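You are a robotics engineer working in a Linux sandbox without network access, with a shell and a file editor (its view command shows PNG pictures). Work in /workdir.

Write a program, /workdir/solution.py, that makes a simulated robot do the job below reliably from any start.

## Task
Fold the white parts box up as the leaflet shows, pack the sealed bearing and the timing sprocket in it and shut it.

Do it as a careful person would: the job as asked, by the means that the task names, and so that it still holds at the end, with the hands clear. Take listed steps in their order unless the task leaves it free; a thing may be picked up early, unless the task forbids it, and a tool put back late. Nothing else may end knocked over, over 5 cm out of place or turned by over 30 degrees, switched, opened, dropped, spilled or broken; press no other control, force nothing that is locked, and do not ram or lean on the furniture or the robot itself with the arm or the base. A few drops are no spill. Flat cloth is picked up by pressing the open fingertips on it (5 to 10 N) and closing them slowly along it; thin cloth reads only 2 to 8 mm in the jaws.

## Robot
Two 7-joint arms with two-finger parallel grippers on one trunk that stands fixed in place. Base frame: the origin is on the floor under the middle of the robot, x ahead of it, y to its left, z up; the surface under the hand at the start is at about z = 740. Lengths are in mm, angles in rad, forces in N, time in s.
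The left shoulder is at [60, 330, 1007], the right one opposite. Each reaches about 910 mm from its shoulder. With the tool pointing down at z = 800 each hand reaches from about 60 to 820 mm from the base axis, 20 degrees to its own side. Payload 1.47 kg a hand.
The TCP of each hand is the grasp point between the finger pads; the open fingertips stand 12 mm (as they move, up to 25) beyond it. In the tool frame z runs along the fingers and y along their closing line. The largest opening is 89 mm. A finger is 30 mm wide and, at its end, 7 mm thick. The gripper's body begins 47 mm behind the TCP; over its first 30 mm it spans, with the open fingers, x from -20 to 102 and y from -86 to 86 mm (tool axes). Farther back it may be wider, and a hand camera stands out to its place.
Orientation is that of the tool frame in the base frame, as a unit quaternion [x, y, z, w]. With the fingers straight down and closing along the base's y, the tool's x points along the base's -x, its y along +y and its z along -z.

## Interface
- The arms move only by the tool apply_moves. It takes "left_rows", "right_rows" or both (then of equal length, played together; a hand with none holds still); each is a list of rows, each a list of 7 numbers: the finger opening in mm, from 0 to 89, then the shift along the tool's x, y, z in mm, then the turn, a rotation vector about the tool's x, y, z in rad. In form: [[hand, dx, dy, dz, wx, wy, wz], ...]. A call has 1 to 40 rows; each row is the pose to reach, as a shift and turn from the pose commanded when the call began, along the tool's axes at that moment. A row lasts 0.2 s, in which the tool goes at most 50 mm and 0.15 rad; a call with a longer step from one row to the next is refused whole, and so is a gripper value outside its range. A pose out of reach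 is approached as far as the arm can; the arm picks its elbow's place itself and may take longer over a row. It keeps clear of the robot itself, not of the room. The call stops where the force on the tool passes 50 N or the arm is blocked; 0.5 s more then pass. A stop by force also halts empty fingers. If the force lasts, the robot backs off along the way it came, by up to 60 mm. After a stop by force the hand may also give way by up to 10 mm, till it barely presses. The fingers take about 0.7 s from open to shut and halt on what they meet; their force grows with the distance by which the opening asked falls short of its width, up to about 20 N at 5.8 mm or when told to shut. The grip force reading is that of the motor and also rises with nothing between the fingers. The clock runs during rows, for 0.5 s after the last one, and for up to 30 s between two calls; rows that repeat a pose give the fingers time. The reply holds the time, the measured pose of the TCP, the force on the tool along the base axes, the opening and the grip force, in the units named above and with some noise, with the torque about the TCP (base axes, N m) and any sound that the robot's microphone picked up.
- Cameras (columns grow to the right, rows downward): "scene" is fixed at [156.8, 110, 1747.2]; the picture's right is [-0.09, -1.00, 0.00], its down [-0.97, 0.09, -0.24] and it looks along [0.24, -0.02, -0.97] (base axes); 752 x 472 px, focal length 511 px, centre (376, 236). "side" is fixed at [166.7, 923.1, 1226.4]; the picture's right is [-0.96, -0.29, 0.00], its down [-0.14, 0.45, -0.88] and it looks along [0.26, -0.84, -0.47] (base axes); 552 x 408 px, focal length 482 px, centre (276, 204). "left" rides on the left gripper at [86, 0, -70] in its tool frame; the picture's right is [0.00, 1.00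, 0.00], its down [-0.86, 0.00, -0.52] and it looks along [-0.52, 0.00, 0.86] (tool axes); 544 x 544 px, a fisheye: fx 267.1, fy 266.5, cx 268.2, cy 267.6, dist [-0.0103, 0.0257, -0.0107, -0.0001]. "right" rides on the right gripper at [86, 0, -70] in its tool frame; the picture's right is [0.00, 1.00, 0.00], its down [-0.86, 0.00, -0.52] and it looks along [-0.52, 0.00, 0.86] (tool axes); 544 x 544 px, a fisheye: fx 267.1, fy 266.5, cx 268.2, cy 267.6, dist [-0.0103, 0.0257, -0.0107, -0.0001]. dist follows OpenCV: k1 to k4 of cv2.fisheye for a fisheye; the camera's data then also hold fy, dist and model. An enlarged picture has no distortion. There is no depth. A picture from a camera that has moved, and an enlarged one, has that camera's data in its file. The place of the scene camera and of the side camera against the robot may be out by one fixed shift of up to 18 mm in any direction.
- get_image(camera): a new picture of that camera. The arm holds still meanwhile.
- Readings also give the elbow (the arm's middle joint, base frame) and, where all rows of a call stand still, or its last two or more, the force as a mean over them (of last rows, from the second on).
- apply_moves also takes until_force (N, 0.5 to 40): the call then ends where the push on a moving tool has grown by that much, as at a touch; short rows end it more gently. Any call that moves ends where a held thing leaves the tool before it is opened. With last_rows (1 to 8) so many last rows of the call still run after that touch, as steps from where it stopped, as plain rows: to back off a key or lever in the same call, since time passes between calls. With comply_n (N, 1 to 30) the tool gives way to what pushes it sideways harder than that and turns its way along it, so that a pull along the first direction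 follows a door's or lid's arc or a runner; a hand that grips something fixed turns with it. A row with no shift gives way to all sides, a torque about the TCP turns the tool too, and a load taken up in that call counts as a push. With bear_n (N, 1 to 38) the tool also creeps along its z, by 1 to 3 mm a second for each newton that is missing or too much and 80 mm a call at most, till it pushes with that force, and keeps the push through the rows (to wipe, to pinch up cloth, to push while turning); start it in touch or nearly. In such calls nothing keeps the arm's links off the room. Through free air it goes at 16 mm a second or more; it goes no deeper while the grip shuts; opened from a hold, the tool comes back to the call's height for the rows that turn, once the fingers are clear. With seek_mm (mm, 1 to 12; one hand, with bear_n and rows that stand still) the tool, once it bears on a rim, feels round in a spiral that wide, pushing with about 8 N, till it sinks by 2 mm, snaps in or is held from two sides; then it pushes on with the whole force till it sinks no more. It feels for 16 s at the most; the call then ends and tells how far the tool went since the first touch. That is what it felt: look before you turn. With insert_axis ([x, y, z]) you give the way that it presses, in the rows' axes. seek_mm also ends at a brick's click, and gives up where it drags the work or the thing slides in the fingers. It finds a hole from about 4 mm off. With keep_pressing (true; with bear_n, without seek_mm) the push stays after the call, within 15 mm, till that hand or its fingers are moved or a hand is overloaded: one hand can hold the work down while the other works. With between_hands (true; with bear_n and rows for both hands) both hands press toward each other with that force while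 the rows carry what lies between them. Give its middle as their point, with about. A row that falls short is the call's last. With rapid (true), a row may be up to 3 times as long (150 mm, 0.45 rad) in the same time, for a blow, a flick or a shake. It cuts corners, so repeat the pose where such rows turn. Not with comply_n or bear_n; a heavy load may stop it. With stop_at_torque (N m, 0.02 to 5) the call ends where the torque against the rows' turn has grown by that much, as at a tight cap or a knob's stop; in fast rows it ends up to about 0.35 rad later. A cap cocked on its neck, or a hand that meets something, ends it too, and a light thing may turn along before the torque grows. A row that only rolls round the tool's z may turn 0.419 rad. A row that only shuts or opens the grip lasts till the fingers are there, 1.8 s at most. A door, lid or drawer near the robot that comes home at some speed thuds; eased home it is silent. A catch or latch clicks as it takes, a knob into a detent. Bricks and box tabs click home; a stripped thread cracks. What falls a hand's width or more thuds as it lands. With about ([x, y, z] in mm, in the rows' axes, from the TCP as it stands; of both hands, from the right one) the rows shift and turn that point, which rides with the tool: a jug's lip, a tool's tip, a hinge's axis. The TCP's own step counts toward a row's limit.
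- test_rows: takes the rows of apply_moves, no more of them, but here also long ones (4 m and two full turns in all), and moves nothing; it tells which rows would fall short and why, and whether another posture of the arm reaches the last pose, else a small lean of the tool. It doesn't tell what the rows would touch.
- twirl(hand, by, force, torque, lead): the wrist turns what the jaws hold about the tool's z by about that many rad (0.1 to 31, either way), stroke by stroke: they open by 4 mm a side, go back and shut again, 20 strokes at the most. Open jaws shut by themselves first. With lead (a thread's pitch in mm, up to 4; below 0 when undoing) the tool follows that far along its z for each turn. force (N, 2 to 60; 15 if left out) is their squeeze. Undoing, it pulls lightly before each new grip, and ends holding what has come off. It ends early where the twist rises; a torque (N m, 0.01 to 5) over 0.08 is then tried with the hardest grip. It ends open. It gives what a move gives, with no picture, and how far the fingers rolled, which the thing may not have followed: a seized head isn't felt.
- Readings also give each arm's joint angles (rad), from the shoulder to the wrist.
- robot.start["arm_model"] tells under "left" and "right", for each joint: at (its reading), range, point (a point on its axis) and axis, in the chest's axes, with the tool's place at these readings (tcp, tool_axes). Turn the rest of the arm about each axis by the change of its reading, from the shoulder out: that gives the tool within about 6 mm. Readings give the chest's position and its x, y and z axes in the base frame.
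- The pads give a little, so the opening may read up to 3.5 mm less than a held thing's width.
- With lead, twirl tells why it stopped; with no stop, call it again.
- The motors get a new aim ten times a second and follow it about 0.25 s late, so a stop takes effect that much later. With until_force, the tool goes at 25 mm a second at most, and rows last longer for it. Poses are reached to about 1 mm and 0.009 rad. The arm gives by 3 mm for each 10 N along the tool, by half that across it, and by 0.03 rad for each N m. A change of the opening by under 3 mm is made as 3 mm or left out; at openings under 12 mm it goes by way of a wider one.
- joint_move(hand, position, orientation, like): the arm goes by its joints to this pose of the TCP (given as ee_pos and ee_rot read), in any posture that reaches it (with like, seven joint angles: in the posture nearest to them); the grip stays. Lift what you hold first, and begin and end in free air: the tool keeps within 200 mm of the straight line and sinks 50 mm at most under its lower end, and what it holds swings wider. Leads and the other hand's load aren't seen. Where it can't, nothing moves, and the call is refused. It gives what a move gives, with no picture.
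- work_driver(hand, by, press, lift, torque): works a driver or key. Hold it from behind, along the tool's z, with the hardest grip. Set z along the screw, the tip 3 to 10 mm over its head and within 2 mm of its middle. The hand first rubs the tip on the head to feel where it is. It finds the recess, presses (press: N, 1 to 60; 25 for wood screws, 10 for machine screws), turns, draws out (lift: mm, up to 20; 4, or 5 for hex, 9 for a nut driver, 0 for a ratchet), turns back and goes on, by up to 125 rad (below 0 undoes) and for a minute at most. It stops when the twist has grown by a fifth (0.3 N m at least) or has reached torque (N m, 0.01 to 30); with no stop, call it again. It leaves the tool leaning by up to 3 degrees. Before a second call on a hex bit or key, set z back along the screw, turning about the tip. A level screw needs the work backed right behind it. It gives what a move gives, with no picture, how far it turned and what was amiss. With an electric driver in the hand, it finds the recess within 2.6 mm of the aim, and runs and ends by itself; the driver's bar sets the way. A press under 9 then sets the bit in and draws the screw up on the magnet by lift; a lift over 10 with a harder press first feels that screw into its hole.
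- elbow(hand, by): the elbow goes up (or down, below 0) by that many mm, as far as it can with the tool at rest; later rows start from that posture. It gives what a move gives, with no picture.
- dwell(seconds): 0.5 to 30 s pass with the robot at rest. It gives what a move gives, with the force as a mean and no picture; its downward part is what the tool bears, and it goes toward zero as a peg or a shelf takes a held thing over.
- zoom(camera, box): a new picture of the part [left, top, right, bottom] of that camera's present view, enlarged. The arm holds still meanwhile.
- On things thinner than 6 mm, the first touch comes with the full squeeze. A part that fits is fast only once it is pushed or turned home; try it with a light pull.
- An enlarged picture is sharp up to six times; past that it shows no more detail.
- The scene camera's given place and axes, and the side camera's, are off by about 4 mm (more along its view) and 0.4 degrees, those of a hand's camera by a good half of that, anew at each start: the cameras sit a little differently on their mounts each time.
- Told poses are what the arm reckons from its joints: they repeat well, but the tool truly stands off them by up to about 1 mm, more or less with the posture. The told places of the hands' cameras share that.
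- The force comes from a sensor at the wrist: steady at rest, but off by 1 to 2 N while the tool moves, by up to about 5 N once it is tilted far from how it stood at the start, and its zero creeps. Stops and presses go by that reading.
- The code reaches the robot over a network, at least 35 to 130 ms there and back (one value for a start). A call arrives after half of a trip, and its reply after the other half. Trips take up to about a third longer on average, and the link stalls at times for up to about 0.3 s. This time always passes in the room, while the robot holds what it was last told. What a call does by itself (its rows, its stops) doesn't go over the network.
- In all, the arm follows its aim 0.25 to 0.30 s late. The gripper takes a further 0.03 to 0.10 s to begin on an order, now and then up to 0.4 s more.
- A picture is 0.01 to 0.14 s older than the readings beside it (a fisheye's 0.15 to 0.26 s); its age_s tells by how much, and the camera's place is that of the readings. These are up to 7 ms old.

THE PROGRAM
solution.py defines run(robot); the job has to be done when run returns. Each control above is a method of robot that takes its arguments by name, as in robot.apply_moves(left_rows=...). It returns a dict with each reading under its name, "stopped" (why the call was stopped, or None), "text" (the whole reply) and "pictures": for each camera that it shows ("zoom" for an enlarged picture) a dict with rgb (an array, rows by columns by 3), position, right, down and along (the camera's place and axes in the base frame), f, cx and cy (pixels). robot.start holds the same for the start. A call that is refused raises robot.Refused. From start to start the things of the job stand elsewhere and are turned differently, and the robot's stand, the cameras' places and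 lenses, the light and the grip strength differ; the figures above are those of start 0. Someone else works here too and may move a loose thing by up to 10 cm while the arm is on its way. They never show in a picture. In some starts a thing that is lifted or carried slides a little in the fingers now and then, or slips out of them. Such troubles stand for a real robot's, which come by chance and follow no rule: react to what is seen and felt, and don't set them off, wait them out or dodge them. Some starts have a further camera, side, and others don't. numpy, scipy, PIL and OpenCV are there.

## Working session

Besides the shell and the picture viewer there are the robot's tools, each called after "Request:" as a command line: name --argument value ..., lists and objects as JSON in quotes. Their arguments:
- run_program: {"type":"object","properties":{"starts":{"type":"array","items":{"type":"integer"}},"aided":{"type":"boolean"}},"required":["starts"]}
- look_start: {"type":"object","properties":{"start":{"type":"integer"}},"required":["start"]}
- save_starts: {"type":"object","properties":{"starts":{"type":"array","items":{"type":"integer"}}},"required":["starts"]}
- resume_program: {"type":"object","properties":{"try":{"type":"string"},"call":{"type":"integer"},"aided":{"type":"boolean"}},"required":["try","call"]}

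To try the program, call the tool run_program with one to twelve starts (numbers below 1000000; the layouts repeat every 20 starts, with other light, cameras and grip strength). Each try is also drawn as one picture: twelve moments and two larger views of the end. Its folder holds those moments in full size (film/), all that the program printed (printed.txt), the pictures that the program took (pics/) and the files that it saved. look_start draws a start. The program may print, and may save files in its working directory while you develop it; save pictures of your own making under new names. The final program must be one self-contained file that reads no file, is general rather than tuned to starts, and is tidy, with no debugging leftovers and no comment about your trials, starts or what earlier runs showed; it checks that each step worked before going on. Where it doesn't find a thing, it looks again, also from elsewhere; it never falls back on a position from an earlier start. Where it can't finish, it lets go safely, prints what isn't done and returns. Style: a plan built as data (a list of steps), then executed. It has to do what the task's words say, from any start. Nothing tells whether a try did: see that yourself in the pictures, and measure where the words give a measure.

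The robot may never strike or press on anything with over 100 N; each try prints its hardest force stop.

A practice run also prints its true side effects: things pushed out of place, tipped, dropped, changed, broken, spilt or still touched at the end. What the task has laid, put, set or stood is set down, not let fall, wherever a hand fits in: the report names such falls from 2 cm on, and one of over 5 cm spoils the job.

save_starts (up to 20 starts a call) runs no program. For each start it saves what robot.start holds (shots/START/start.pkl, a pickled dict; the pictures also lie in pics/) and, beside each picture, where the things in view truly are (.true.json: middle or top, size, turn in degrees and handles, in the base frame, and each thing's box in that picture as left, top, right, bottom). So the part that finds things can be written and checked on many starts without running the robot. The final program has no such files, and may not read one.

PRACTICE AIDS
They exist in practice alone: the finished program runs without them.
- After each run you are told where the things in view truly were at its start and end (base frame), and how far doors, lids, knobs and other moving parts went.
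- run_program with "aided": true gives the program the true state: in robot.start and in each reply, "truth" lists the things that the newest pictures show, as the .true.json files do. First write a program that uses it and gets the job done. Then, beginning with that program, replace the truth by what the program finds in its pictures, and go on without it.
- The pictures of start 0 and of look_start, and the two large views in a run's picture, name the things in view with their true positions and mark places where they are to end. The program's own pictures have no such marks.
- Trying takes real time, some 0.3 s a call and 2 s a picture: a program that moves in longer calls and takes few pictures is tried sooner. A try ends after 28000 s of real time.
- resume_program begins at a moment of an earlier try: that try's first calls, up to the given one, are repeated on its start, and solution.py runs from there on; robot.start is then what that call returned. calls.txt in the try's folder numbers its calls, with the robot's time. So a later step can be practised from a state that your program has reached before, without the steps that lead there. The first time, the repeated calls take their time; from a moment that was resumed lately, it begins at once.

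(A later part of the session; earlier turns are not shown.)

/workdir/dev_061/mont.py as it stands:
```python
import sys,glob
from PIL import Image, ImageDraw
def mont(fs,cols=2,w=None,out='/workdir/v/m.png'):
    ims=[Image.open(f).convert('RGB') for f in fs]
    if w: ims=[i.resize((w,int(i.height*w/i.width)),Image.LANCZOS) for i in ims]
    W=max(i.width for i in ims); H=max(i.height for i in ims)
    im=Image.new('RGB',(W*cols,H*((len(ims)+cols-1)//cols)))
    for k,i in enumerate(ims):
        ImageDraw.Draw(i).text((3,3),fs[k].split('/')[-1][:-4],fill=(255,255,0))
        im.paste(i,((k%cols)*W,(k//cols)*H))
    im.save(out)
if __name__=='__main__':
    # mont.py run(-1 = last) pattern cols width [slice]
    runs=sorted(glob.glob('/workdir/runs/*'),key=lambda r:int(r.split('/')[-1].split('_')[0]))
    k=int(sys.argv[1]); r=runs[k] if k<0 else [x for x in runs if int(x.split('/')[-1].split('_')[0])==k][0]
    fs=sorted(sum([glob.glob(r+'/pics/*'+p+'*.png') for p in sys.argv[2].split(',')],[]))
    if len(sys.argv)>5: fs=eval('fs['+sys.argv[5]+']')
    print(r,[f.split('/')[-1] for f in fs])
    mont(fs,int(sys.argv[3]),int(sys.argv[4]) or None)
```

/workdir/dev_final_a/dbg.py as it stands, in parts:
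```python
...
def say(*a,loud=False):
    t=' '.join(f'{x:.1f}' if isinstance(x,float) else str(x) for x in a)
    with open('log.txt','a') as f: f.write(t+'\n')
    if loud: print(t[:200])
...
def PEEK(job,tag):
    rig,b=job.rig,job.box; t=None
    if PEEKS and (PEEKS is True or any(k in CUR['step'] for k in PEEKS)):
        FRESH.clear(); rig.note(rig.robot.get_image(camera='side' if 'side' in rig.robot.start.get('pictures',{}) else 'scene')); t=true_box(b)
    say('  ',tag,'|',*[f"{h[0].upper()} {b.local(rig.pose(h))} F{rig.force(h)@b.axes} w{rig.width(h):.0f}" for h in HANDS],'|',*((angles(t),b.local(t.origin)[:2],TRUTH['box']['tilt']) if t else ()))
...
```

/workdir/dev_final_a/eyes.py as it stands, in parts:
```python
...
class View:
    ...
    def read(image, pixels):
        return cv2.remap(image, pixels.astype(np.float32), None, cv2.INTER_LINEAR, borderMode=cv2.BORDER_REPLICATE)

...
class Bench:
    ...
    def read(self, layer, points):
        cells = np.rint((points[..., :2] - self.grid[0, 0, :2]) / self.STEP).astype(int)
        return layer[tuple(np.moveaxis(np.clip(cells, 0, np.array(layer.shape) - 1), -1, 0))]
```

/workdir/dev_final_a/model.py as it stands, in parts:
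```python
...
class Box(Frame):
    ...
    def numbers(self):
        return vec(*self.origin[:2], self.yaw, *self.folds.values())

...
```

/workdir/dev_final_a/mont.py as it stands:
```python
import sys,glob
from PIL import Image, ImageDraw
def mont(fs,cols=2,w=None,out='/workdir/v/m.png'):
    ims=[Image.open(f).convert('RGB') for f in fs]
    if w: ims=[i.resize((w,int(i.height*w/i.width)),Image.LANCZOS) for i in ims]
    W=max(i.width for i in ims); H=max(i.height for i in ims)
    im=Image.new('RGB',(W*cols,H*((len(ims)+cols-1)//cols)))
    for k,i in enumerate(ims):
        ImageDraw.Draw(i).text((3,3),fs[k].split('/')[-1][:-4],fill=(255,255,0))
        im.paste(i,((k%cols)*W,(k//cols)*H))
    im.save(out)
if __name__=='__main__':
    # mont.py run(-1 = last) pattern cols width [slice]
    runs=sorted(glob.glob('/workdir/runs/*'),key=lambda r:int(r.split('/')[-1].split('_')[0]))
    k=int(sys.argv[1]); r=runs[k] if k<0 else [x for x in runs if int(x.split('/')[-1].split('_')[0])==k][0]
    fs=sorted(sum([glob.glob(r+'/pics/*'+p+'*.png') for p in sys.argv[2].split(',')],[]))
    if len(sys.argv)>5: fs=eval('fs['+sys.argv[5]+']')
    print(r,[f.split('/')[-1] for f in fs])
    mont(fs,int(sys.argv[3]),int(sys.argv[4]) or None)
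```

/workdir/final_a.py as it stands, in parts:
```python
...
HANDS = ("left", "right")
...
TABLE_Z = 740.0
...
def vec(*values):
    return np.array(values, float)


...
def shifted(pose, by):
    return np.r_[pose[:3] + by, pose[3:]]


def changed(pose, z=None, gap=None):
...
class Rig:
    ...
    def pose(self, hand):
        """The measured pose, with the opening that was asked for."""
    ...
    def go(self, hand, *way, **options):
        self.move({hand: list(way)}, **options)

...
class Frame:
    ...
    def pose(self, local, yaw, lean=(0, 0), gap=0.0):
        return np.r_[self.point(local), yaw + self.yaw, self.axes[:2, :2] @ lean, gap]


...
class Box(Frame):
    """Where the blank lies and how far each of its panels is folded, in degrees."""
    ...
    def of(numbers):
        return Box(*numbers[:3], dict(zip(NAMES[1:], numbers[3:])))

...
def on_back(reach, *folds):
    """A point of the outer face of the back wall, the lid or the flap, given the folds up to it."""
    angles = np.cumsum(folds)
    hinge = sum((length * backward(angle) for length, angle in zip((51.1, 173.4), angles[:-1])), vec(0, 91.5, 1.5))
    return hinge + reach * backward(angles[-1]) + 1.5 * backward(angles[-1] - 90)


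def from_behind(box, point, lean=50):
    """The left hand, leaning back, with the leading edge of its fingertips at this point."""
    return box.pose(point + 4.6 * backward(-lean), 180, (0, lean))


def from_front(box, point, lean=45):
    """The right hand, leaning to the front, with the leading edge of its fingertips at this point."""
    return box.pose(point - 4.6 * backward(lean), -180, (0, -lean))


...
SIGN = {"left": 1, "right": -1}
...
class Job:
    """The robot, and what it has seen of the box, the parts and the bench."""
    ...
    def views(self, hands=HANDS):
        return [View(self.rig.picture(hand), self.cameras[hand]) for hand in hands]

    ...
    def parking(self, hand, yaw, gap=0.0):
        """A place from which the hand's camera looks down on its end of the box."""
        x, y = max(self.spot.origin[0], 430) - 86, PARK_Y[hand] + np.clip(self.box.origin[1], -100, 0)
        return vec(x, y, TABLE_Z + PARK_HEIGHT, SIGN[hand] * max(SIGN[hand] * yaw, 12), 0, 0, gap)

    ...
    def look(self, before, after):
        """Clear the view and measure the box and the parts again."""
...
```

```bash
cd /workdir; python3 - <<'E'
import sys; sys.path.insert(0,'dev')
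from mont import mont
r='runs/066_start76/pics/'
mont([r+x+'.png' for x in ('642_left','643_right','648_right','649_left','686_left','687_right')],3,500)
E
cat dev/vlib.py dev/tt.py dev/x2.py
```

```text
import json,glob,pickle,sys
import numpy as np, cv2
from PIL import Image
np.set_printoptions(precision=2,suppress=True,linewidth=200)
def src(*fs):
    g={}
    exec(''.join(open('/workdir/dev/'+f).read() for f in fs),g); return g
def start(i): return pickle.load(open(f'/workdir/shots/{i}/start.pkl','rb'))
def truth(i):
    T={}
    for f in glob.glob(f'/workdir/shots/{i}/pics/*.true.json'):
        d=json.load(open(f)); d=d['things'] if isinstance(d,dict) else d
        for t in d: T[t['name'].replace('white parts box','').strip() or 'box']=t
    return T
def project(pic,P):
    d=P-np.array(pic['position']); x=d@pic['right']; y=d@pic['down']; z=d@pic['along']
    r=np.hypot(x,y); t=np.arctan2(r,z); k=pic['dist']
    td=t*(1+k[0]*t**2+k[1]*t**4+k[2]*t**6+k[3]*t**8)/np.maximum(r,1e-9)
    return np.stack([pic['f']*x*td+pic['cx'],pic['fy']*y*td+pic['cy']],-1)
def looks(run):
    out=[]
    with open(f'/workdir/runs/{run}/looks.pkl','rb') as f:
        while True:
            try: out.append(pickle.load(f))
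            except EOFError: break
    return out
def views(g,r):
    vs=[]
    for p,m,t in zip(r['pics'],r['mounts'],r['tints']):
        c=g['Camera'](); c.mount[:]=m; c.tint=t
        vs.append(g['View'](dict(p,rgb=cv2.imdecode(p['rgb'],1)),c))
    return vs
def draw(v,box=None,k=1.0,crop=(0,0,544,400)):
    im=np.ascontiguousarray(np.asarray(v.picture['rgb'])); im=cv2.resize(im,None,fx=k,fy=k,interpolation=cv2.INTER_CUBIC)
    if box is not None:
        i,px,n=v.outline(box); d=v.drops(px,n,np.array([-.8,0,.8])).max(1)
        for p,x in zip(px,d): cv2.circle(im,tuple(int(round((c+.5)*k-.5)) for c in p),1,(0,220,0) if x>.18 else (255,0,0),-1)
    a,b,c,d=(int(x*k) for x in crop); return im[b:d,a:c]
import sys,time; sys.path.insert(0,'/workdir/dev')
from vlib import *
cv2.setNumThreads(1)
g=src('core.py','model.py','eyes.py'); Box=g['Box']; N=g['NAMES'][1:]
SH=dict(zip(['near side','far side','near front ear','far front ear','near back ear','far back ear','front wall','wall top','inner wall','back wall','lid','near wing','far wing','flap'],'S- S+ Ef- Ef+ Eb- Eb+ F T I B L W- W+ P'.split()))
EXP={'near side':{'near side':85,'near front ear':-11,'near back ear':-11},'far side':{'far side':85,'far front ear':-10,'far back ear':-10},'raise the front':{'front wall':51,'wall top':50,'inner wall':14},'raise the back':{'back wall':45,'lid':39}}
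mode=sys.argv[1]; rng=np.random.default_rng(1)
for run in sys.argv[2:]:
    box=None
    for r in looks(run):
        if r['kind']!='look' or r['true'] is None: continue
        prev=Box.of(r['box']); box=prev if box is None or 'slide' in r['step'] else box
        exp=next((v for k,v in EXP.items() if k in r['step']),r['expected'])
        box0=box
        if mode=='wrong':
            if not exp: continue
            f=rng.uniform(1.2,2); exp={k:box.folds[k]+(v-box.folds[k])*f+rng.uniform(-8,8)*(len(exp)>1) for k,v in exp.items()}
        if mode=='moved':
            a=rng.uniform(0,7); box=Box(*(box.origin[:2]+rng.uniform(10,100)*np.array([np.cos(a),np.sin(a)])),box.yaw+rng.uniform(-20,20),box.folds)
        vs=views(g,r); t0=time.time(); b=g['track'](vs,box,box.folds,exp); t=Box.of(r['true']); dt=time.time()-t0
        if b is None: print(run,r['step'][:22],'LOST'); box=t.folded({k:v for k,v in {**box0.folds,**r['expected']}.items() if k not in r['fresh']}); continue
        e=b.numbers()-t.numbers()
        if mode=='ok' or dt>6 or abs(e[:3]).max()>3 or any(abs(x)>4 and k in r['fresh'] for k,x in zip(N,e[3:])) or 'back wall' in exp: print(run[4:],r['step'][:22].ljust(22),f'{dt:.1f}s ag{g["agreement"](vs,b):.2f}',e[:3].round(1),*[f"{SH[k]}{b.folds[k]:.0f}/{t.folds[k]:.0f}{'' if k in r['fresh'] else '?'}" for k,x in zip(N,e[3:]) if abs(x)>2.5])
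        box=b if mode=='ok' else b.folded({k:t.folds[k] for k in r['fresh']})

_PEEK=PEEK; WATCH=[0]; _move=Rig.move
def PEEK(job,tag):
    _PEEK(job,tag)
    if FAULTS and FAULTS[0][0] in CUR['step'] and FAULTS[0][1]==tag:
        if len(FAULTS[0])>2 and FAULTS[0][2]>0: FAULTS[0]=(*FAULTS[0][:2],FAULTS[0][2]-1); return
        FAULTS.pop(0); WATCH[0]=globals().get('WATCHED',0); raise Failed('injected at '+tag)
def move(s,*a,**k):
    _move(s,*a,**k)
    if WATCH[0]>0: WATCH[0]-=1; _PEEK(CUR['job'],'watch')
Rig.move=move
```

View /workdir/v/m.png

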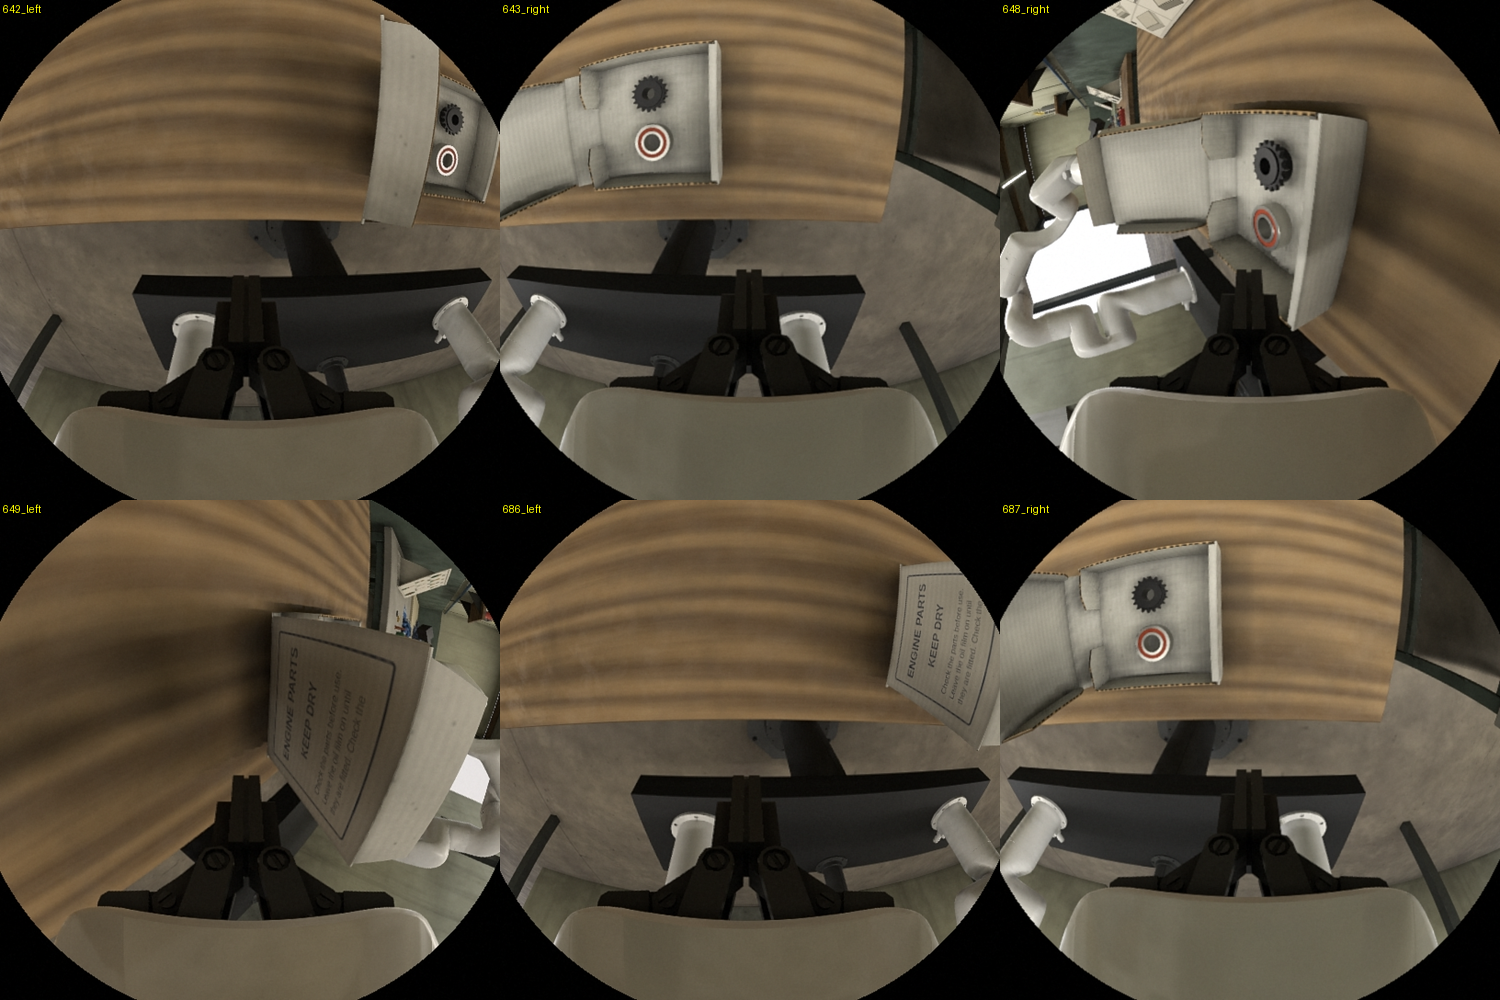

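```bash
cd /workdir/dev; cat > x4.py <<'E'

_j4=Job.__init__
def j4(s,robot):
    _j4(s,robot)
    for h in HANDS:
        s.rig.aim[h]=vec(0,0,0,180*SIGN[h],0,0,0); s.rig.aim[h]=s.rig.pose(h)
    s.box=Box(*PLACE,s.box.folds)
    s.look(s.box.folds,{})
Job.__init__=j4
E
./mk -r 067_start76 'shut the lid' "PEEKS=['shut']" "PLACE=(481,-96,0)" x4.py
```

```text
067_start76 shut the lid call 581
```

Request:
resume_program --try "066_start76" --call 603 --aided true

```text
start 76: the program ran to its end; ended at 1127 s after 38 calls; force stops 0; side effects: none; picture: runs/068_start76/film.png
truly, at the start (base frame, mm): white parts box middle [564.0, 100.0, 741.0], turned -2.0 degrees; sealed bearing middle [410.0, -139.0, 749.0], turned -41.0 degrees; white parts box inside top [564.0, 102.0, 743.0], turned -2.0 degrees; timing sprocket middle [536.0, -243.0, 750.0], turned -106.0 degrees; white parts box left side middle [452.0, 103.0, 741.0], turned to 0.0 degrees (shut 90.0, open 0.0); white parts box left back ear middle [456.0, 220.0, 741.0], turned to 0.0 degrees (shut 90.0, open 0.0); white parts box left front ear middle [449.0, -14.0, 741.0], turned to -0.0 degrees (shut 90.0, open 0.0); white parts box back wall middle [568.0, 217.0, 741.0], turned to -0.0 degrees (shut 90.0, open 0.0); white parts box inner wall middle [559.0, -75.0, 741.0], turned to 0.0 degrees (shut 90.0, open 0.0); white parts box front wall middle [561.0, -17.0, 741.0], turned to -0.0 degrees (shut 90.0, open 0.0); white parts box wall top middle [560.0, -46.0, 741.0], turned to -0.0 degrees (shut 90.0, open 0.0); white parts box left lid wing middle [469.0, 335.0, 741.0], turned to 0.0 degrees (shut 90.0, open 0.0); white parts box right side middle [676.0,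 96.0, 741.0], turned to 0.0 degrees (shut 90.0, open 0.0); white parts box lid middle [571.0, 329.0, 741.0], turned to 0.0 degrees (shut 90.0, open 0.0); white parts box right back ear middle [680.0, 213.0, 741.0], turned to 0.0 degrees (shut 90.0, open 0.0); white parts box right front ear middle [673.0, -21.0, 741.0], turned to -0.0 degrees (shut 90.0, open 0.0)
truly, at the end (base frame, mm): white parts box middle [482.0, -89.0, 741.0], turned 0.0 degrees; sealed bearing middle [448.0, -89.0, 752.0], turned 21.0 degrees; white parts box inside top [482.0, -88.0, 743.0], turned 0.0 degrees; timing sprocket middle [516.0, -89.0, 753.0], turned -46.0 degrees; white parts box wall top middle [482.0, -178.0, 793.0], turned to 89.4 degrees (shut 90.0, open 0.0); white parts box left front ear middle [425.0, -178.0, 767.0], turned to 89.6 degrees (shut 90.0, open 0.0); white parts box front wall middle [482.0, -181.0, 767.0], turned to 89.4 degrees (shut 90.0, open 0.0); white parts box inner wall middle [482.0, -174.0, 767.0], turned to 89.8 degrees (shut 90.0, open 0.0); white parts box lid flap middle [482.0, -170.0, 767.0], turned to 86.4 degrees (shut 90.0, open 0.0); white parts box lid middle [482.0, -83.0, 790.0], turned to 93.4 degrees (shut 90.0, open 0.0); white parts box left lid wing middle [402.0, -85.0, 771.0], turned to 96.3 degrees (shut 90.0, open 0.0); white parts box left side middle [395.0, -89.0, 767.0], turned to 89.4 degrees (shut 90.0, open 0.0); white parts box right front ear middle [540.0, -178.0, 767.0], turned to 89.6 degrees (shut 90.0, open 0.0); white parts box right lid wing middle [561.0, -86.0, 771.0], turned to 97.8 degrees (shut 90.0, open 0.0); white parts box right side middle [569.0, -90.0, 767.0], turned to 89.4 degrees (shut 90.0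, open 0.0); white parts box left back ear middle [424.0, -1.0, 767.0], turned to 89.9 degrees (shut 90.0, open 0.0)
truly, parts that move: white parts box left side turns from 90 (shut) to 0 (open) degrees: 0 at the start, 0 to 145.5 on the way, 89.4 at the end; white parts box left back ear turns from 90 (shut) to 0 (open) degrees: 0 at the start, -25.9 to 170.3 on the way, 89.9 at the end; white parts box left front ear turns from 90 (shut) to 0 (open) degrees: -0 at the start, -25.9 to 169.8 on the way, 89.6 at the end; white parts box back wall turns from 90 (shut) to 0 (open) degrees: -0 at the start, -1.3 to 89.3 on the way, 87.9 at the end; white parts box inner wall turns from 90 (shut) to 0 (open) degrees: 0 at the start, 0 to 108.7 on the way, 89.8 at the end; white parts box front wall turns from 90 (shut) to 0 (open) degrees: -0 at the start, -0 to 90.7 on the way, 89.4 at the end; white parts box wall top turns from 90 (shut) to 0 (open) degrees: -0 at the start, -0 to 98.2 on the way, 89.4 at the end; white parts box left lid wing turns from 90 (shut) to 0 (open) degrees: 0 at the start, 0 to 169.8 on the way, 96.3 at the end
The box is folded, packed and shut.
```

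```bash
cd /workdir/dev; cat ../runs/068_start76/log.txt | sed -E 's/Ef-[=?][0-9]+ Ef\+[=?][0-9]+ Eb-[=?][0-9]+ Eb\+[=?][0-9]+ //; s/S-[=?][0-9]+ S\+[=?][0-9]+ //; s/ +/ /g; s/\[ /[/g' | cut -c1-220; ls ../runs/066_start76/pics | grep png | head -30 | tr '\n' ' '; cat ../runs/066_start76/pics/642_left.json; grep "got" ../runs/067_start76/log.txt
```

```text
 true [482.2 -90.1 0. ] F=89 T=89 I=90 B?24 L=34 W-=97 W+=98 P=59 b[-34.2 1.1 12. ] s[33.8 1.1 13. ] tilt 0
 seen [482.6 -89.7 -0.2] F=89 T=87 I=91 B=23 L=36 W-=97 W+=99 P=56 agree 0.99
 parts b[-34.7 0.8] s[35. 1.1] ['bearing', 'sprocket']
== shut the lid t=1070 call=587
 confirm 0.61 moved 0.6
 over | L [0.6 46.4 79.1] F[-0.7 0.3 0.8] w0 R [-1.1 -96.2 37.9] F[0. -0.6 -0.3] w0 | F=89 T=89 I=90 B=89 L=63 W-=97 W+=98 P=59 [-0.6 0.4] 0
 flap | L [0.7 46.4 78.8] F[-0.1 -0. 0. ] w0 R [-0.7 -86.8 101.9] F[-0. 0.2 0.5] w0 | F=89 T=89 I=90 B=86 L=73 W-=97 W+=98 P=59 [-0.6 0.4] 0
 aimed | L [0.6 99.4 38. ] F[-0.5 2.8 0. ] w0 R [-0.6 -77.1 88.9] F[1. -2.7 1.1] w0 | F=89 T=89 I=90 B=86 L=75 W-=97 W+=98 P=95 [-0.6 0.4] 0
 in | L [0.7 99. 38.1] F[-0.3 2.3 0. ] w0 R [-0.9 -81.3 59.3] F[-0.3 -3.3 1.1] w0 | F=89 T=89 I=90 B=87 L=83 W-=96 W+=98 P=97 [-0.6 1. ] 0
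 pressed | L [0.7 98.4 37.9] F[-0.2 -0. 0.2] w0 R [-1.3 -66. 53.5] F[0.5 0.6 0.3] w0 | F=89 T=89 I=90 B=88 L=93 W-=96 W+=98 P=86 [-0.6 0.4] 0
 true [482.2 -89.4 0. ] F=89 T=89 I=90 B?88 L=93 W-=96 W+=98 P=86 b[-34.2 0.4 12. ] s[33.8 0.4 13. ] tilt 0
 seen [482.2 -89.4 -0.2] F=89 T=87 I=91 B=86 L=94 W-=97 W+=99 P=86 agree 1.00
 parts b[-34.4 0.5] s[35.3 0.9] ['bearing', 'sprocket']
END t= 1126.6
000_left.png 000_right.png 000_scene.png 000_side.png 006_left.png 007_right.png 012_left.png 013_right.png 021_right.png 024_left.png 039_left.png 040_right.png 048_right.png 051_left.png 071_left.png 072_right.png 078_right.png 079_left.png 094_left.png 095_right.png 100_left.png 101_right.png 108_left.png 109_right.png 117_right.png 118_left.png 153_left.png 154_right.png 163_right.png 164_left.png {"position": [480.6, 229.6, 1079.5], "right": [-0.0037, -1.0, -0.0009], "down": [-0.855, 0.0027, 0.5186], "along": [-0.5186, 0.0027, -0.855], "f": 267.1, "cx": 268.2, "cy": 267.6, "fy": 266.5, "dist": [-0.0103, 0.0257, -0.0107, -0.0001], "model": "fisheye", "age_s": 0.172}   got [564.4  98.   -1.8] true [564.2  99.6  -1.8] spot 480.0 {'bearing': array([ 409.4, -138. ]), 'sprocket': array([ 536. , -244.5])} [ 0.3 -0.1  3.9 -0.1  0.  -0. ] [ 1.1  0.1 -1.7 -0.1  0.4  0.1]
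   got [491.8   9.7  -1. ] true [491.6  11.3  -1.1] spot 480.0 {'bearing': array([ 408. , -266.6]), 'sprocket': array([ 549.9, -268. ])} [ 0.6 -1.3  4.   0.   0.1 -0. ] [-0.2  0.9 -3.2 -0.1  0.3  0.1]
```

```bash
cd /workdir; cat > dev/rl.py <<'E'
# replay the looks of an unaided run from its pictures: rl.py RUN [skip spec]
import sys; sys.path.insert(0,'/workdir/dev')
from vlib import *
g={'LOG':lambda *a:0,'PEEK':lambda *a:0,'SCORES':{}}
exec(''.join(open('/workdir/dev/'+f).read() for f in ('core.py','model.py','eyes.py','ops.py','job.py')),g)
SH=dict(zip(g['NAMES'][1:],[None]*14)); SH=dict(zip(['near side','far side','near front ear','far front ear','near back ear','far back ear','front wall','wall top','inner wall','back wall','lid','near wing','far wing','flap'],'S- S+ Ef- Ef+ Eb- Eb+ F T I B L W- W+ P'.split()))
def ang(b): return f"{b.numbers()[:3].round(1)} "+' '.join(f"{SH[k]}{b.folds[k]:.0f}" for k in SH if abs(b.folds[k])>.6)
cams={h:g['Camera']() for h in g['HANDS']}
def load(run):
    fs=sorted(f for f in glob.glob(f'/workdir/runs/{run}/pics/*.json') if ('left' in f or 'right' in f) and '/000' not in f and 'true' not in f)
    G=[]
    for f in fs:
        n=int(f.split('/')[-1].split('_')[0]); h=f.split('_')[-1][:-5]
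        p={k:np.array(v) if isinstance(v,list) else v for k,v in json.load(open(f)).items()}; p['rgb']=np.array(Image.open(f[:-4]+'png').convert('RGB'))
        if G and G[-1][-1][0]==n-1: G[-1].append((n,h,p))
        else: G.append([(n,h,p)])
    return G
def V(*groups): return [g['View'](p,cams[h]) for gr in groups for n,h,p in gr]
def is_look(gr): return len(gr)==2 and gr[0][1]=='left' and all(abs(p['position'][2]-1080)<4 for _,_,p in gr)
if __name__=='__main__':
    G=load(sys.argv[1])
    for i,gr in enumerate(G): print(i,[(n,h) for n,h,p in gr],'LOOK' if is_look(gr) else '',end=' | ')
E
python3 dev/rl.py 066_start76
```

```text
0 [(6, 'left'), (7, 'right')]  | 1 [(12, 'left'), (13, 'right')]  | 2 [(21, 'right')]  | 3 [(24, 'left')]  | 4 [(39, 'left'), (40, 'right')] LOOK | 5 [(48, 'right')]  | 6 [(51, 'left')]  | 7 [(71, 'left'), (72, 'right')] LOOK | 8 [(78, 'right'), (79, 'left')]  | 9 [(94, 'left'), (95, 'right')] LOOK | 10 [(100, 'left'), (101, 'right')] LOOK | 11 [(108, 'left'), (109, 'right')] LOOK | 12 [(117, 'right'), (118, 'left')]  | 13 [(153, 'left'), (154, 'right')] LOOK | 14 [(163, 'right'), (164, 'left')]  | 15 [(196, 'left'), (197, 'right')] LOOK | 16 [(204, 'right'), (205, 'left')]  | 17 [(218, 'left'), (219, 'right')] LOOK | 18 [(226, 'right'), (227, 'left')]  | 19 [(240, 'left'), (241, 'right')] LOOK | 20 [(250, 'left'), (251, 'right')]  | 21 [(264, 'left'), (265, 'right')] LOOK | 22 [(272, 'left'), (273, 'right')]  | 23 [(286, 'left'), (287, 'right')] LOOK | 24 [(295, 'right'), (296, 'left')]  | 25 [(324, 'left'), (325, 'right')] LOOK | 26 [(330, 'right'), (331, 'left')]  | 27 [(383, 'left'), (384, 'right')] LOOK | 28 [(389, 'right'), (390, 'left')]  | 29 [(403, 'left'), (404, 'right')] LOOK | 30 [(409, 'right'), (410, 'left')]  | 31 [(444, 'left'),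 (445, 'right')] LOOK | 32 [(453, 'left'), (454, 'right')]  | 33 [(487, 'left'), (488, 'right')] LOOK | 34 [(494, 'left'), (495, 'right')]  | 35 [(527, 'left'), (528, 'right')] LOOK | 36 [(536, 'left'), (537, 'right')]  | 37 [(566, 'left'), (567, 'right')] LOOK | 38 [(572, 'right'), (573, 'left')]  | 39 [(589, 'left'), (590, 'right')] LOOK | 40 [(596, 'right')]  | 41 [(599, 'left')]  | 42 [(615, 'left'), (616, 'right')] LOOK | 43 [(623, 'right')]  | 44 [(626, 'left')]  | 45 [(642, 'left'), (643, 'right')] LOOK | 46 [(648, 'right'), (649, 'left')]  | 47 [(658, 'left'), (659, 'right')] LOOK | 48 [(665, 'right'), (666, 'left')]  | 49 [(686, 'left'), (687, 'right')] LOOK | 50 [(693, 'right'), (694, 'left')]  | 51 [(716, 'left'), (717, 'right')] LOOK | 52 [(723, 'right'), (724, 'left')]  | 53 [(744, 'left'), (745, 'right')] LOOK | 
```

```bash
cd /workdir; cat > /tmp/a.py <<'E'
import sys; sys.path.insert(0,'/workdir/dev')
from rl import *
G=load('066_start76'); Box=g['Box']; P={p.what:p for p in g['PLAN']}; PL=g['PLAN']
vs=V(G[0],G[1]); b=g['search'](vs,Box(480,60,0),240,60); b=g['refine'](vs,b,(12,8,6,4,2.5,2,2),calibrate=True); print(ang(b),[c.mount for c in cams.values()])
def look(i,b,after,before=None):
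    vs=V(G[i]); n=g['track'](vs,b,before or b.folds,after); print(i,ang(n),round(g['agreement'](vs,n),2)); return n
b=look(4,b,{}); b=look(7,b,{}); b=look(9,Box(480,0,0),{})
b=g['refine'](V(G[10],G[11]),b,(6,4,2.5,2,2),calibrate=True); print(ang(b),[c.mount for c in cams.values()])
k=[p.what for p in PL].index('fold the near side')
for i,p in zip([13,15,17,19,21,23,25,27,29,31,33,35,37,39,42,45],PL[k:]):
    if 'slide' in p.what: b=Box(480,-100,0,b.folds)
    print(p.what,end=': '); b=look(i,b,p.folds)
before=b.folds
for i in (47,49,51,53):
    print('confirm',g['agreement'](V(G[i-1]),b)); b=look(i,b,PL[-1].folds,before)
E
python3 /tmp/a.py
```

```text
[564.4  98.   -1.8]  [array([ 0.04,  0.06,  3.99, -0.09, -0.01, -0.01]), array([ 1.21,  0.58, -1.88, -0.13,  0.37,  0.12])]
4 [564.2  98.1  -1.8]  0.96
7 [564.3  98.2  -1.8]  0.96
9 [492.5   9.6  -1. ]  1.0
[492.8   9.5  -1. ]  [array([ 0.61, -1.14,  4.02,  0.02,  0.08, -0.03]), array([-0.07,  1.04, -3.16, -0.14,  0.3 ,  0.12])]
fold the near side: 13 [493.3  11.    0. ] S-86 Ef--12 Eb--11 0.99
fold the far side: 15 [489.3  11.9  -0.7] S-86 S+84 Ef--12 Ef+-7 Eb--11 Eb+-7 0.99
fold the near front ear: 17 [488.9  11.3  -0.9] S-86 S+84 Ef-92 Ef+-7 Eb--11 Eb+-7 0.97
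fold the far front ear: 19 [488.3  11.5  -0.9] S-86 S+84 Ef-92 Ef+92 Eb--11 Eb+-6 0.97
fold the near back ear: 21 [487.9  12.   -0.7] S-87 S+84 Ef-91 Ef+91 Eb-88 Eb+-6 0.97
fold the far back ear: 23 [487.3  11.6  -0.8] S-87 S+85 Ef-91 Ef+91 Eb-88 Eb+89 0.97
raise the front wall: 25 [485.3  13.   -0.9] S-87 S+85 Ef-91 Ef+91 Eb-88 Eb+89 F51 T40 I27 0.92
roll the inner wall down till its tabs click: 27 [488.1  13.1  -1. ] S-90 S+89 Ef-91 Ef+90 Eb-88 Eb+88 F90 T87 I91 1.0
slide the lid within easy reach: 29 [484.7 -89.8  -0.2] S-90 S+89 Ef-91 Ef+90 Eb-88 Eb+88 F90 T87 I91 0.99
fold the back wall: 31 [483.7 -89.5  -0.5] S-90 S+89 Ef-91 Ef+90 Eb-87 Eb+88 F90 T87 I91 B25 0.99
fold the near wing: 33 [483.1 -89.1  -0.9] S-90 S+89 Ef-91 Ef+90 Eb-88 Eb+89 F90 T87 I91 B23 L-2 W-98 0.99
fold the far wing: 35 [482.7 -88.9  -0.2] S-90 S+89 Ef-91 Ef+90 Eb-88 Eb+89 F90 T87 I91 B23 L-2 W-98 W+100 0.99
fold the flap: 37 [483.1 -89.1  -0.1] S-90 S+89 Ef-91 Ef+90 Eb-88 Eb+89 F89 T87 I91 B22 L-3 W-97 W+99 P58 0.99
crease the lid: 39 [482.4 -90.3  -0.2] S-90 S+89 Ef-91 Ef+90 Eb-88 Eb+89 F89 T87 I91 B22 L37 W-97 W+99 P58 0.98
pack the bearing: 42 [482.3 -89.9  -0.2] S-90 S+89 Ef-91 Ef+90 Eb-88 Eb+89 F89 T87 I91 B22 L37 W-97 W+99 P57 0.98
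pack the sprocket: 45 [482.3 -89.9  -0.2] S-90 S+89 Ef-91 Ef+90 Eb-88 Eb+89 F89 T87 I91 B22 L37 W-97 W+99 P57 0.98
confirm 0.5362997658079626
47 [482.4 -89.7  -0.2] S-90 S+89 Ef-91 Ef+90 Eb-88 Eb+89 F89 T87 I91 B21 L38 W-97 W+98 P56 0.98
confirm 0.5023584905660378
49 [481.9 -90.4  -0.1] S-90 S+89 Ef-91 Ef+90 Eb-89 Eb+89 F89 T87 I91 B48 L44 W-97 W+98 P67 0.95
confirm 0.6353467561521253
51 [481.5 -92.6  -0.2] S-90 S+89 Ef-91 Ef+90 Eb-89 Eb+89 F89 T87 I91 B49 L45 W-97 W+98 P64 0.94
confirm 0.6446469248291572
53 [480.8 -96.4  -0.4] S-90 S+89 Ef-91 Ef+90 Eb-89 Eb+89 F89 T87 I91 B49 L46 W-97 W+98 P64 0.94
```

```bash
cd /workdir; cat >> /tmp/a.py <<'E'
    if i==47: print('BOX',b.numbers().round(3).tolist(),{h:(c.mount.round(4).tolist()) for h,c in cams.items()})
E
python3 /tmp/a.py | grep BOX > /tmp/box.txt; cat /tmp/box.txt; cd dev; cat > x4.py <<'E'

_j4=Job.__init__
def j4(s,robot):
    _j4(s,robot)
    s.box=Box.of(np.array(BOXN))
    for h in HANDS:
        s.cameras[h].mount[:]=MOUNTS[h]
        s.rig.aim[h]=s.parking(h,180*SIGN[h]); say(h,s.rig.aim[h],s.rig.pose(h),np.array(s.rig.reading[h+'_joint angles']))
    s.confirm=lambda hands: s.views(hands)
Job.__init__=j4
ATTEMPTS=2
E
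B=$(sed 's/BOX //; s/ {.*//' /tmp/box.txt); M=$(sed 's/.*] {/{/' /tmp/box.txt); ./mk -r 067_start76 'shut the lid' "PEEKS=['shut']" "BOXN=$B" "MOUNTS=$M" x4.py
```

```text
BOX [482.353, -89.676, -0.167, 89.87, 89.213, 90.831, 90.425, 88.322, 89.107, 88.746, 86.656, 91.0, 21.332, 38.39, 96.78, 98.465, 55.664] {'left': [0.607, -1.1418, 4.0169, 0.0162, 0.0814, -0.0308], 'right': [-0.0683, 1.0436, -3.1627, -0.1407, 0.2956, 0.1187]}
067_start76 shut the lid call 581
```

Request:
resume_program --try "066_start76" --call 603 --aided true

```text
start 76: the program ran to its end; ended at 1122 s after 32 calls; force stops 0; side effects: none; picture: runs/069_start76/film.png
truly, at the start (base frame, mm): white parts box middle [564.0, 100.0, 741.0], turned -2.0 degrees; sealed bearing middle [410.0, -139.0, 749.0], turned -41.0 degrees; white parts box inside top [564.0, 102.0, 743.0], turned -2.0 degrees; timing sprocket middle [536.0, -243.0, 750.0], turned -106.0 degrees; white parts box left side middle [452.0, 103.0, 741.0], turned to 0.0 degrees (shut 90.0, open 0.0); white parts box left back ear middle [456.0, 220.0, 741.0], turned to 0.0 degrees (shut 90.0, open 0.0); white parts box left front ear middle [449.0, -14.0, 741.0], turned to -0.0 degrees (shut 90.0, open 0.0); white parts box back wall middle [568.0, 217.0, 741.0], turned to -0.0 degrees (shut 90.0, open 0.0); white parts box inner wall middle [559.0, -75.0, 741.0], turned to 0.0 degrees (shut 90.0, open 0.0); white parts box front wall middle [561.0, -17.0, 741.0], turned to -0.0 degrees (shut 90.0, open 0.0); white parts box wall top middle [560.0, -46.0, 741.0], turned to -0.0 degrees (shut 90.0, open 0.0); white parts box left lid wing middle [469.0, 335.0, 741.0], turned to 0.0 degrees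 (shut 90.0, open 0.0); white parts box right side middle [676.0, 96.0, 741.0], turned to 0.0 degrees (shut 90.0, open 0.0); white parts box lid middle [571.0, 329.0, 741.0], turned to 0.0 degrees (shut 90.0, open 0.0); white parts box right back ear middle [680.0, 213.0, 741.0], turned to 0.0 degrees (shut 90.0, open 0.0); white parts box right front ear middle [673.0, -21.0, 741.0], turned to -0.0 degrees (shut 90.0, open 0.0)
truly, at the end (base frame, mm): white parts box middle [482.0, -91.0, 741.0], turned 0.0 degrees; sealed bearing middle [448.0, -90.0, 752.0], turned 21.0 degrees; white parts box inside top [482.0, -89.0, 743.0], turned 0.0 degrees; white parts box wall top middle [482.0, -179.0, 793.0], turned to 89.4 degrees (shut 90.0, open 0.0); white parts box front wall middle [482.0, -183.0, 767.0], turned to 89.4 degrees (shut 90.0, open 0.0); white parts box lid flap middle [482.0, -171.0, 769.0], turned to 86.5 degrees (shut 90.0, open 0.0); white parts box inner wall middle [482.0, -176.0, 767.0], turned to 89.8 degrees (shut 90.0, open 0.0); white parts box lid middle [482.0, -84.0, 791.0], turned to 93.3 degrees (shut 90.0, open 0.0); white parts box left lid wing middle [402.0, -87.0, 771.0], turned to 96.4 degrees (shut 90.0, open 0.0); white parts box left side middle [395.0, -91.0, 767.0], turned to 89.4 degrees (shut 90.0, open 0.0); white parts box right lid wing middle [561.0, -87.0, 771.0], turned to 97.8 degrees (shut 90.0, open 0.0); white parts box right side middle [569.0, -91.0, 767.0], turned to 89.4 degrees (shut 90.0, open 0.0); white parts box left back ear middle [424.0, -2.0, 767.0], turned to 89.5 degrees (shut 90.0, open 0.0); white parts box back wall middle [482.0, 2.0, 767.0], turned to 87.6 degrees (shut 90.0, open 0.0)
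truly, parts that move: white parts box left side turns from 90 (shut) to 0 (open) degrees: 0 at the start, 0 to 89.4 on the way, 89.4 at the end; white parts box left back ear turns from 90 (shut) to 0 (open) degrees: 0 at the start, 0 to 89.6 on the way, 89.5 at the end; white parts box left front ear turns from 90 (shut) to 0 (open) degrees: -0 at the start, -0 to 89.6 on the way, 89.6 at the end; white parts box back wall turns from 90 (shut) to 0 (open) degrees: -0 at the start, -0 to 88.6 on the way, 87.6 at the end; white parts box inner wall turns from 90 (shut) to 0 (open) degrees: 0 at the start, 0 to 89.8 on the way, 89.8 at the end; white parts box front wall turns from 90 (shut) to 0 (open) degrees: -0 at the start, -0 to 89.4 on the way, 89.4 at the end; white parts box wall top turns from 90 (shut) to 0 (open) degrees: -0 at the start, -0 to 89.4 on the way, 89.4 at the end; white parts box left lid wing turns from 90 (shut) to 0 (open) degrees: 0 at the start, 0 to 96.8 on the way, 96.4 at the end
The box is folded, packed and shut.
```

```bash
cd /workdir/dev; cat ../runs/069_start76/log.txt | sed -E 's/Ef-[=?][0-9]+ Ef\+[=?][0-9]+ Eb-[=?][0-9]+ Eb\+[=?][0-9]+ //; s/S-[=?][0-9]+ S\+[=?][0-9]+ //; s/ +/ /g; s/\[ /[/g' | cut -c1-220; tail -n 60 ../runs/069_start76/calls.txt | awk '{printf "%s:%s:%s ", $1,$2,substr($4,1,3)}'
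```

```text
left [394. 230.3 986. 180. 0. 0. 0. ] [394.5 230.1 985.8 179.9 0.1 0.1 0. ] [0.6 -0.5 -0.3 2.3 -0.1 1.2 0.4]
right [394. -219.7 986. -180. 0. 0. 0. ] [393.9 -219.9 986.3 -180.1 -0.2 0. 0. ] [0. -0.4 0.2 2.3 0.1 1.2 0.2]
== shut the lid t=1066 call=581
 over | L [0.3 45.6 79.9] F[-0.3 0.3 1. ] w0 R [-0.5 -96.7 38.1] F[-0.4 -0.5 -0.5] w0 | F=89 T=89 I=90 B=89 L=63 W-=97 W+=98 P=59 [-0.2 -0.1] 0
 flap | L [0.3 45.6 79.6] F[-0.3 -0. -0.3] w0 R [-0.1 -86.9 102.9] F[0.2 0.4 0.2] w0 | F=89 T=89 I=90 B=86 L=73 W-=97 W+=98 P=59 [-0.2 -0.1] 0
 aimed | L [0.2 98.8 37.5] F[-0.6 2.9 -1. ] w0 R [0. -78. 89.1] F[0.2 -2.8 0.9] w0 | F=89 T=89 I=90 B=86 L=74 W-=97 W+=98 P=95 [-0.2 -0.1] 0
 in | L [0.2 98.5 37.5] F[-0.3 2.7 -0.9] w0 R [-0.4 -81.6 59.8] F[-0.9 -3.5 0.8] w0 | F=89 T=89 I=90 B=87 L=83 W-=97 W+=98 P=98 [-0.2 0.2] 0
 pressed | L [-0.2 97.5 37.4] F[-0.1 -0. 0. ] w0 R [-0.2 -65.9 54. ] F[-0.2 0.3 0.4] w0 | F=89 T=89 I=90 B=88 L=93 W-=96 W+=98 P=86 [-0.2 -1.3] 0
 true [482.2 -91. 0. ] F=89 T=89 I=90 B=88 L=93 W-=96 W+=98 P=86 b[-34.2 1. 12. ] s[33.8 1. 13. ] tilt 0
 seen [482.4 -91. -0.2] F=89 T=87 I=91 B=86 L=94 W-=97 W+=98 P=86 agree 1.00
 parts b[-31.1 1.4] s[38. 2.2] ['bearing', 'sprocket']
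END t= 1121.4
576:1033.4:app 577:1034.7:app 578:1035.9:app 579:1037.2:app 580:1039.2:app 581:1040.1:app 582:1041.3:app 583:1043.2:app 584:1045.4:app 585:1046.9:app 586:1047.0:get 587:1047.2:get 588:1048.7:app 589:1050.0:app 590:1052.6:app 591:1055.1:app 592:1055.2:get 593:1055.3:get 594:1056.3:app 595:1058.1:app 596:1058.9:app 597:1060.6:app 598:1061.4:app 599:1062.3:app 600:1064.7:app 601:1065.9:app 602:1066.0:get 603:1066.2:get 604:1067.1:app 605:1068.3:app 606:1071.0:app 607:1074.2:app 608:1074.3:get 609:1074.5:get 610:1076.2:app 611:1078.5:app 612:1084.1:app 613:1084.2:get 614:1087.5:app 615:1090.0:app 616:1090.1:get 617:1092.6:app 618:1094.2:app 619:1096.1:app 620:1096.2:get 621:1098.7:app 622:1098.8:get 623:1099.8:app 624:1101.5:app 625:1103.8:app 626:1112.4:dwe 627:1112.5:get 628:1114.4:app 629:1116.1:app 630:1116.9:app 631:1118.0:app 632:1120.2:app 633:1121.4:app 634:1121.6:get 635:1121.7:get 
```

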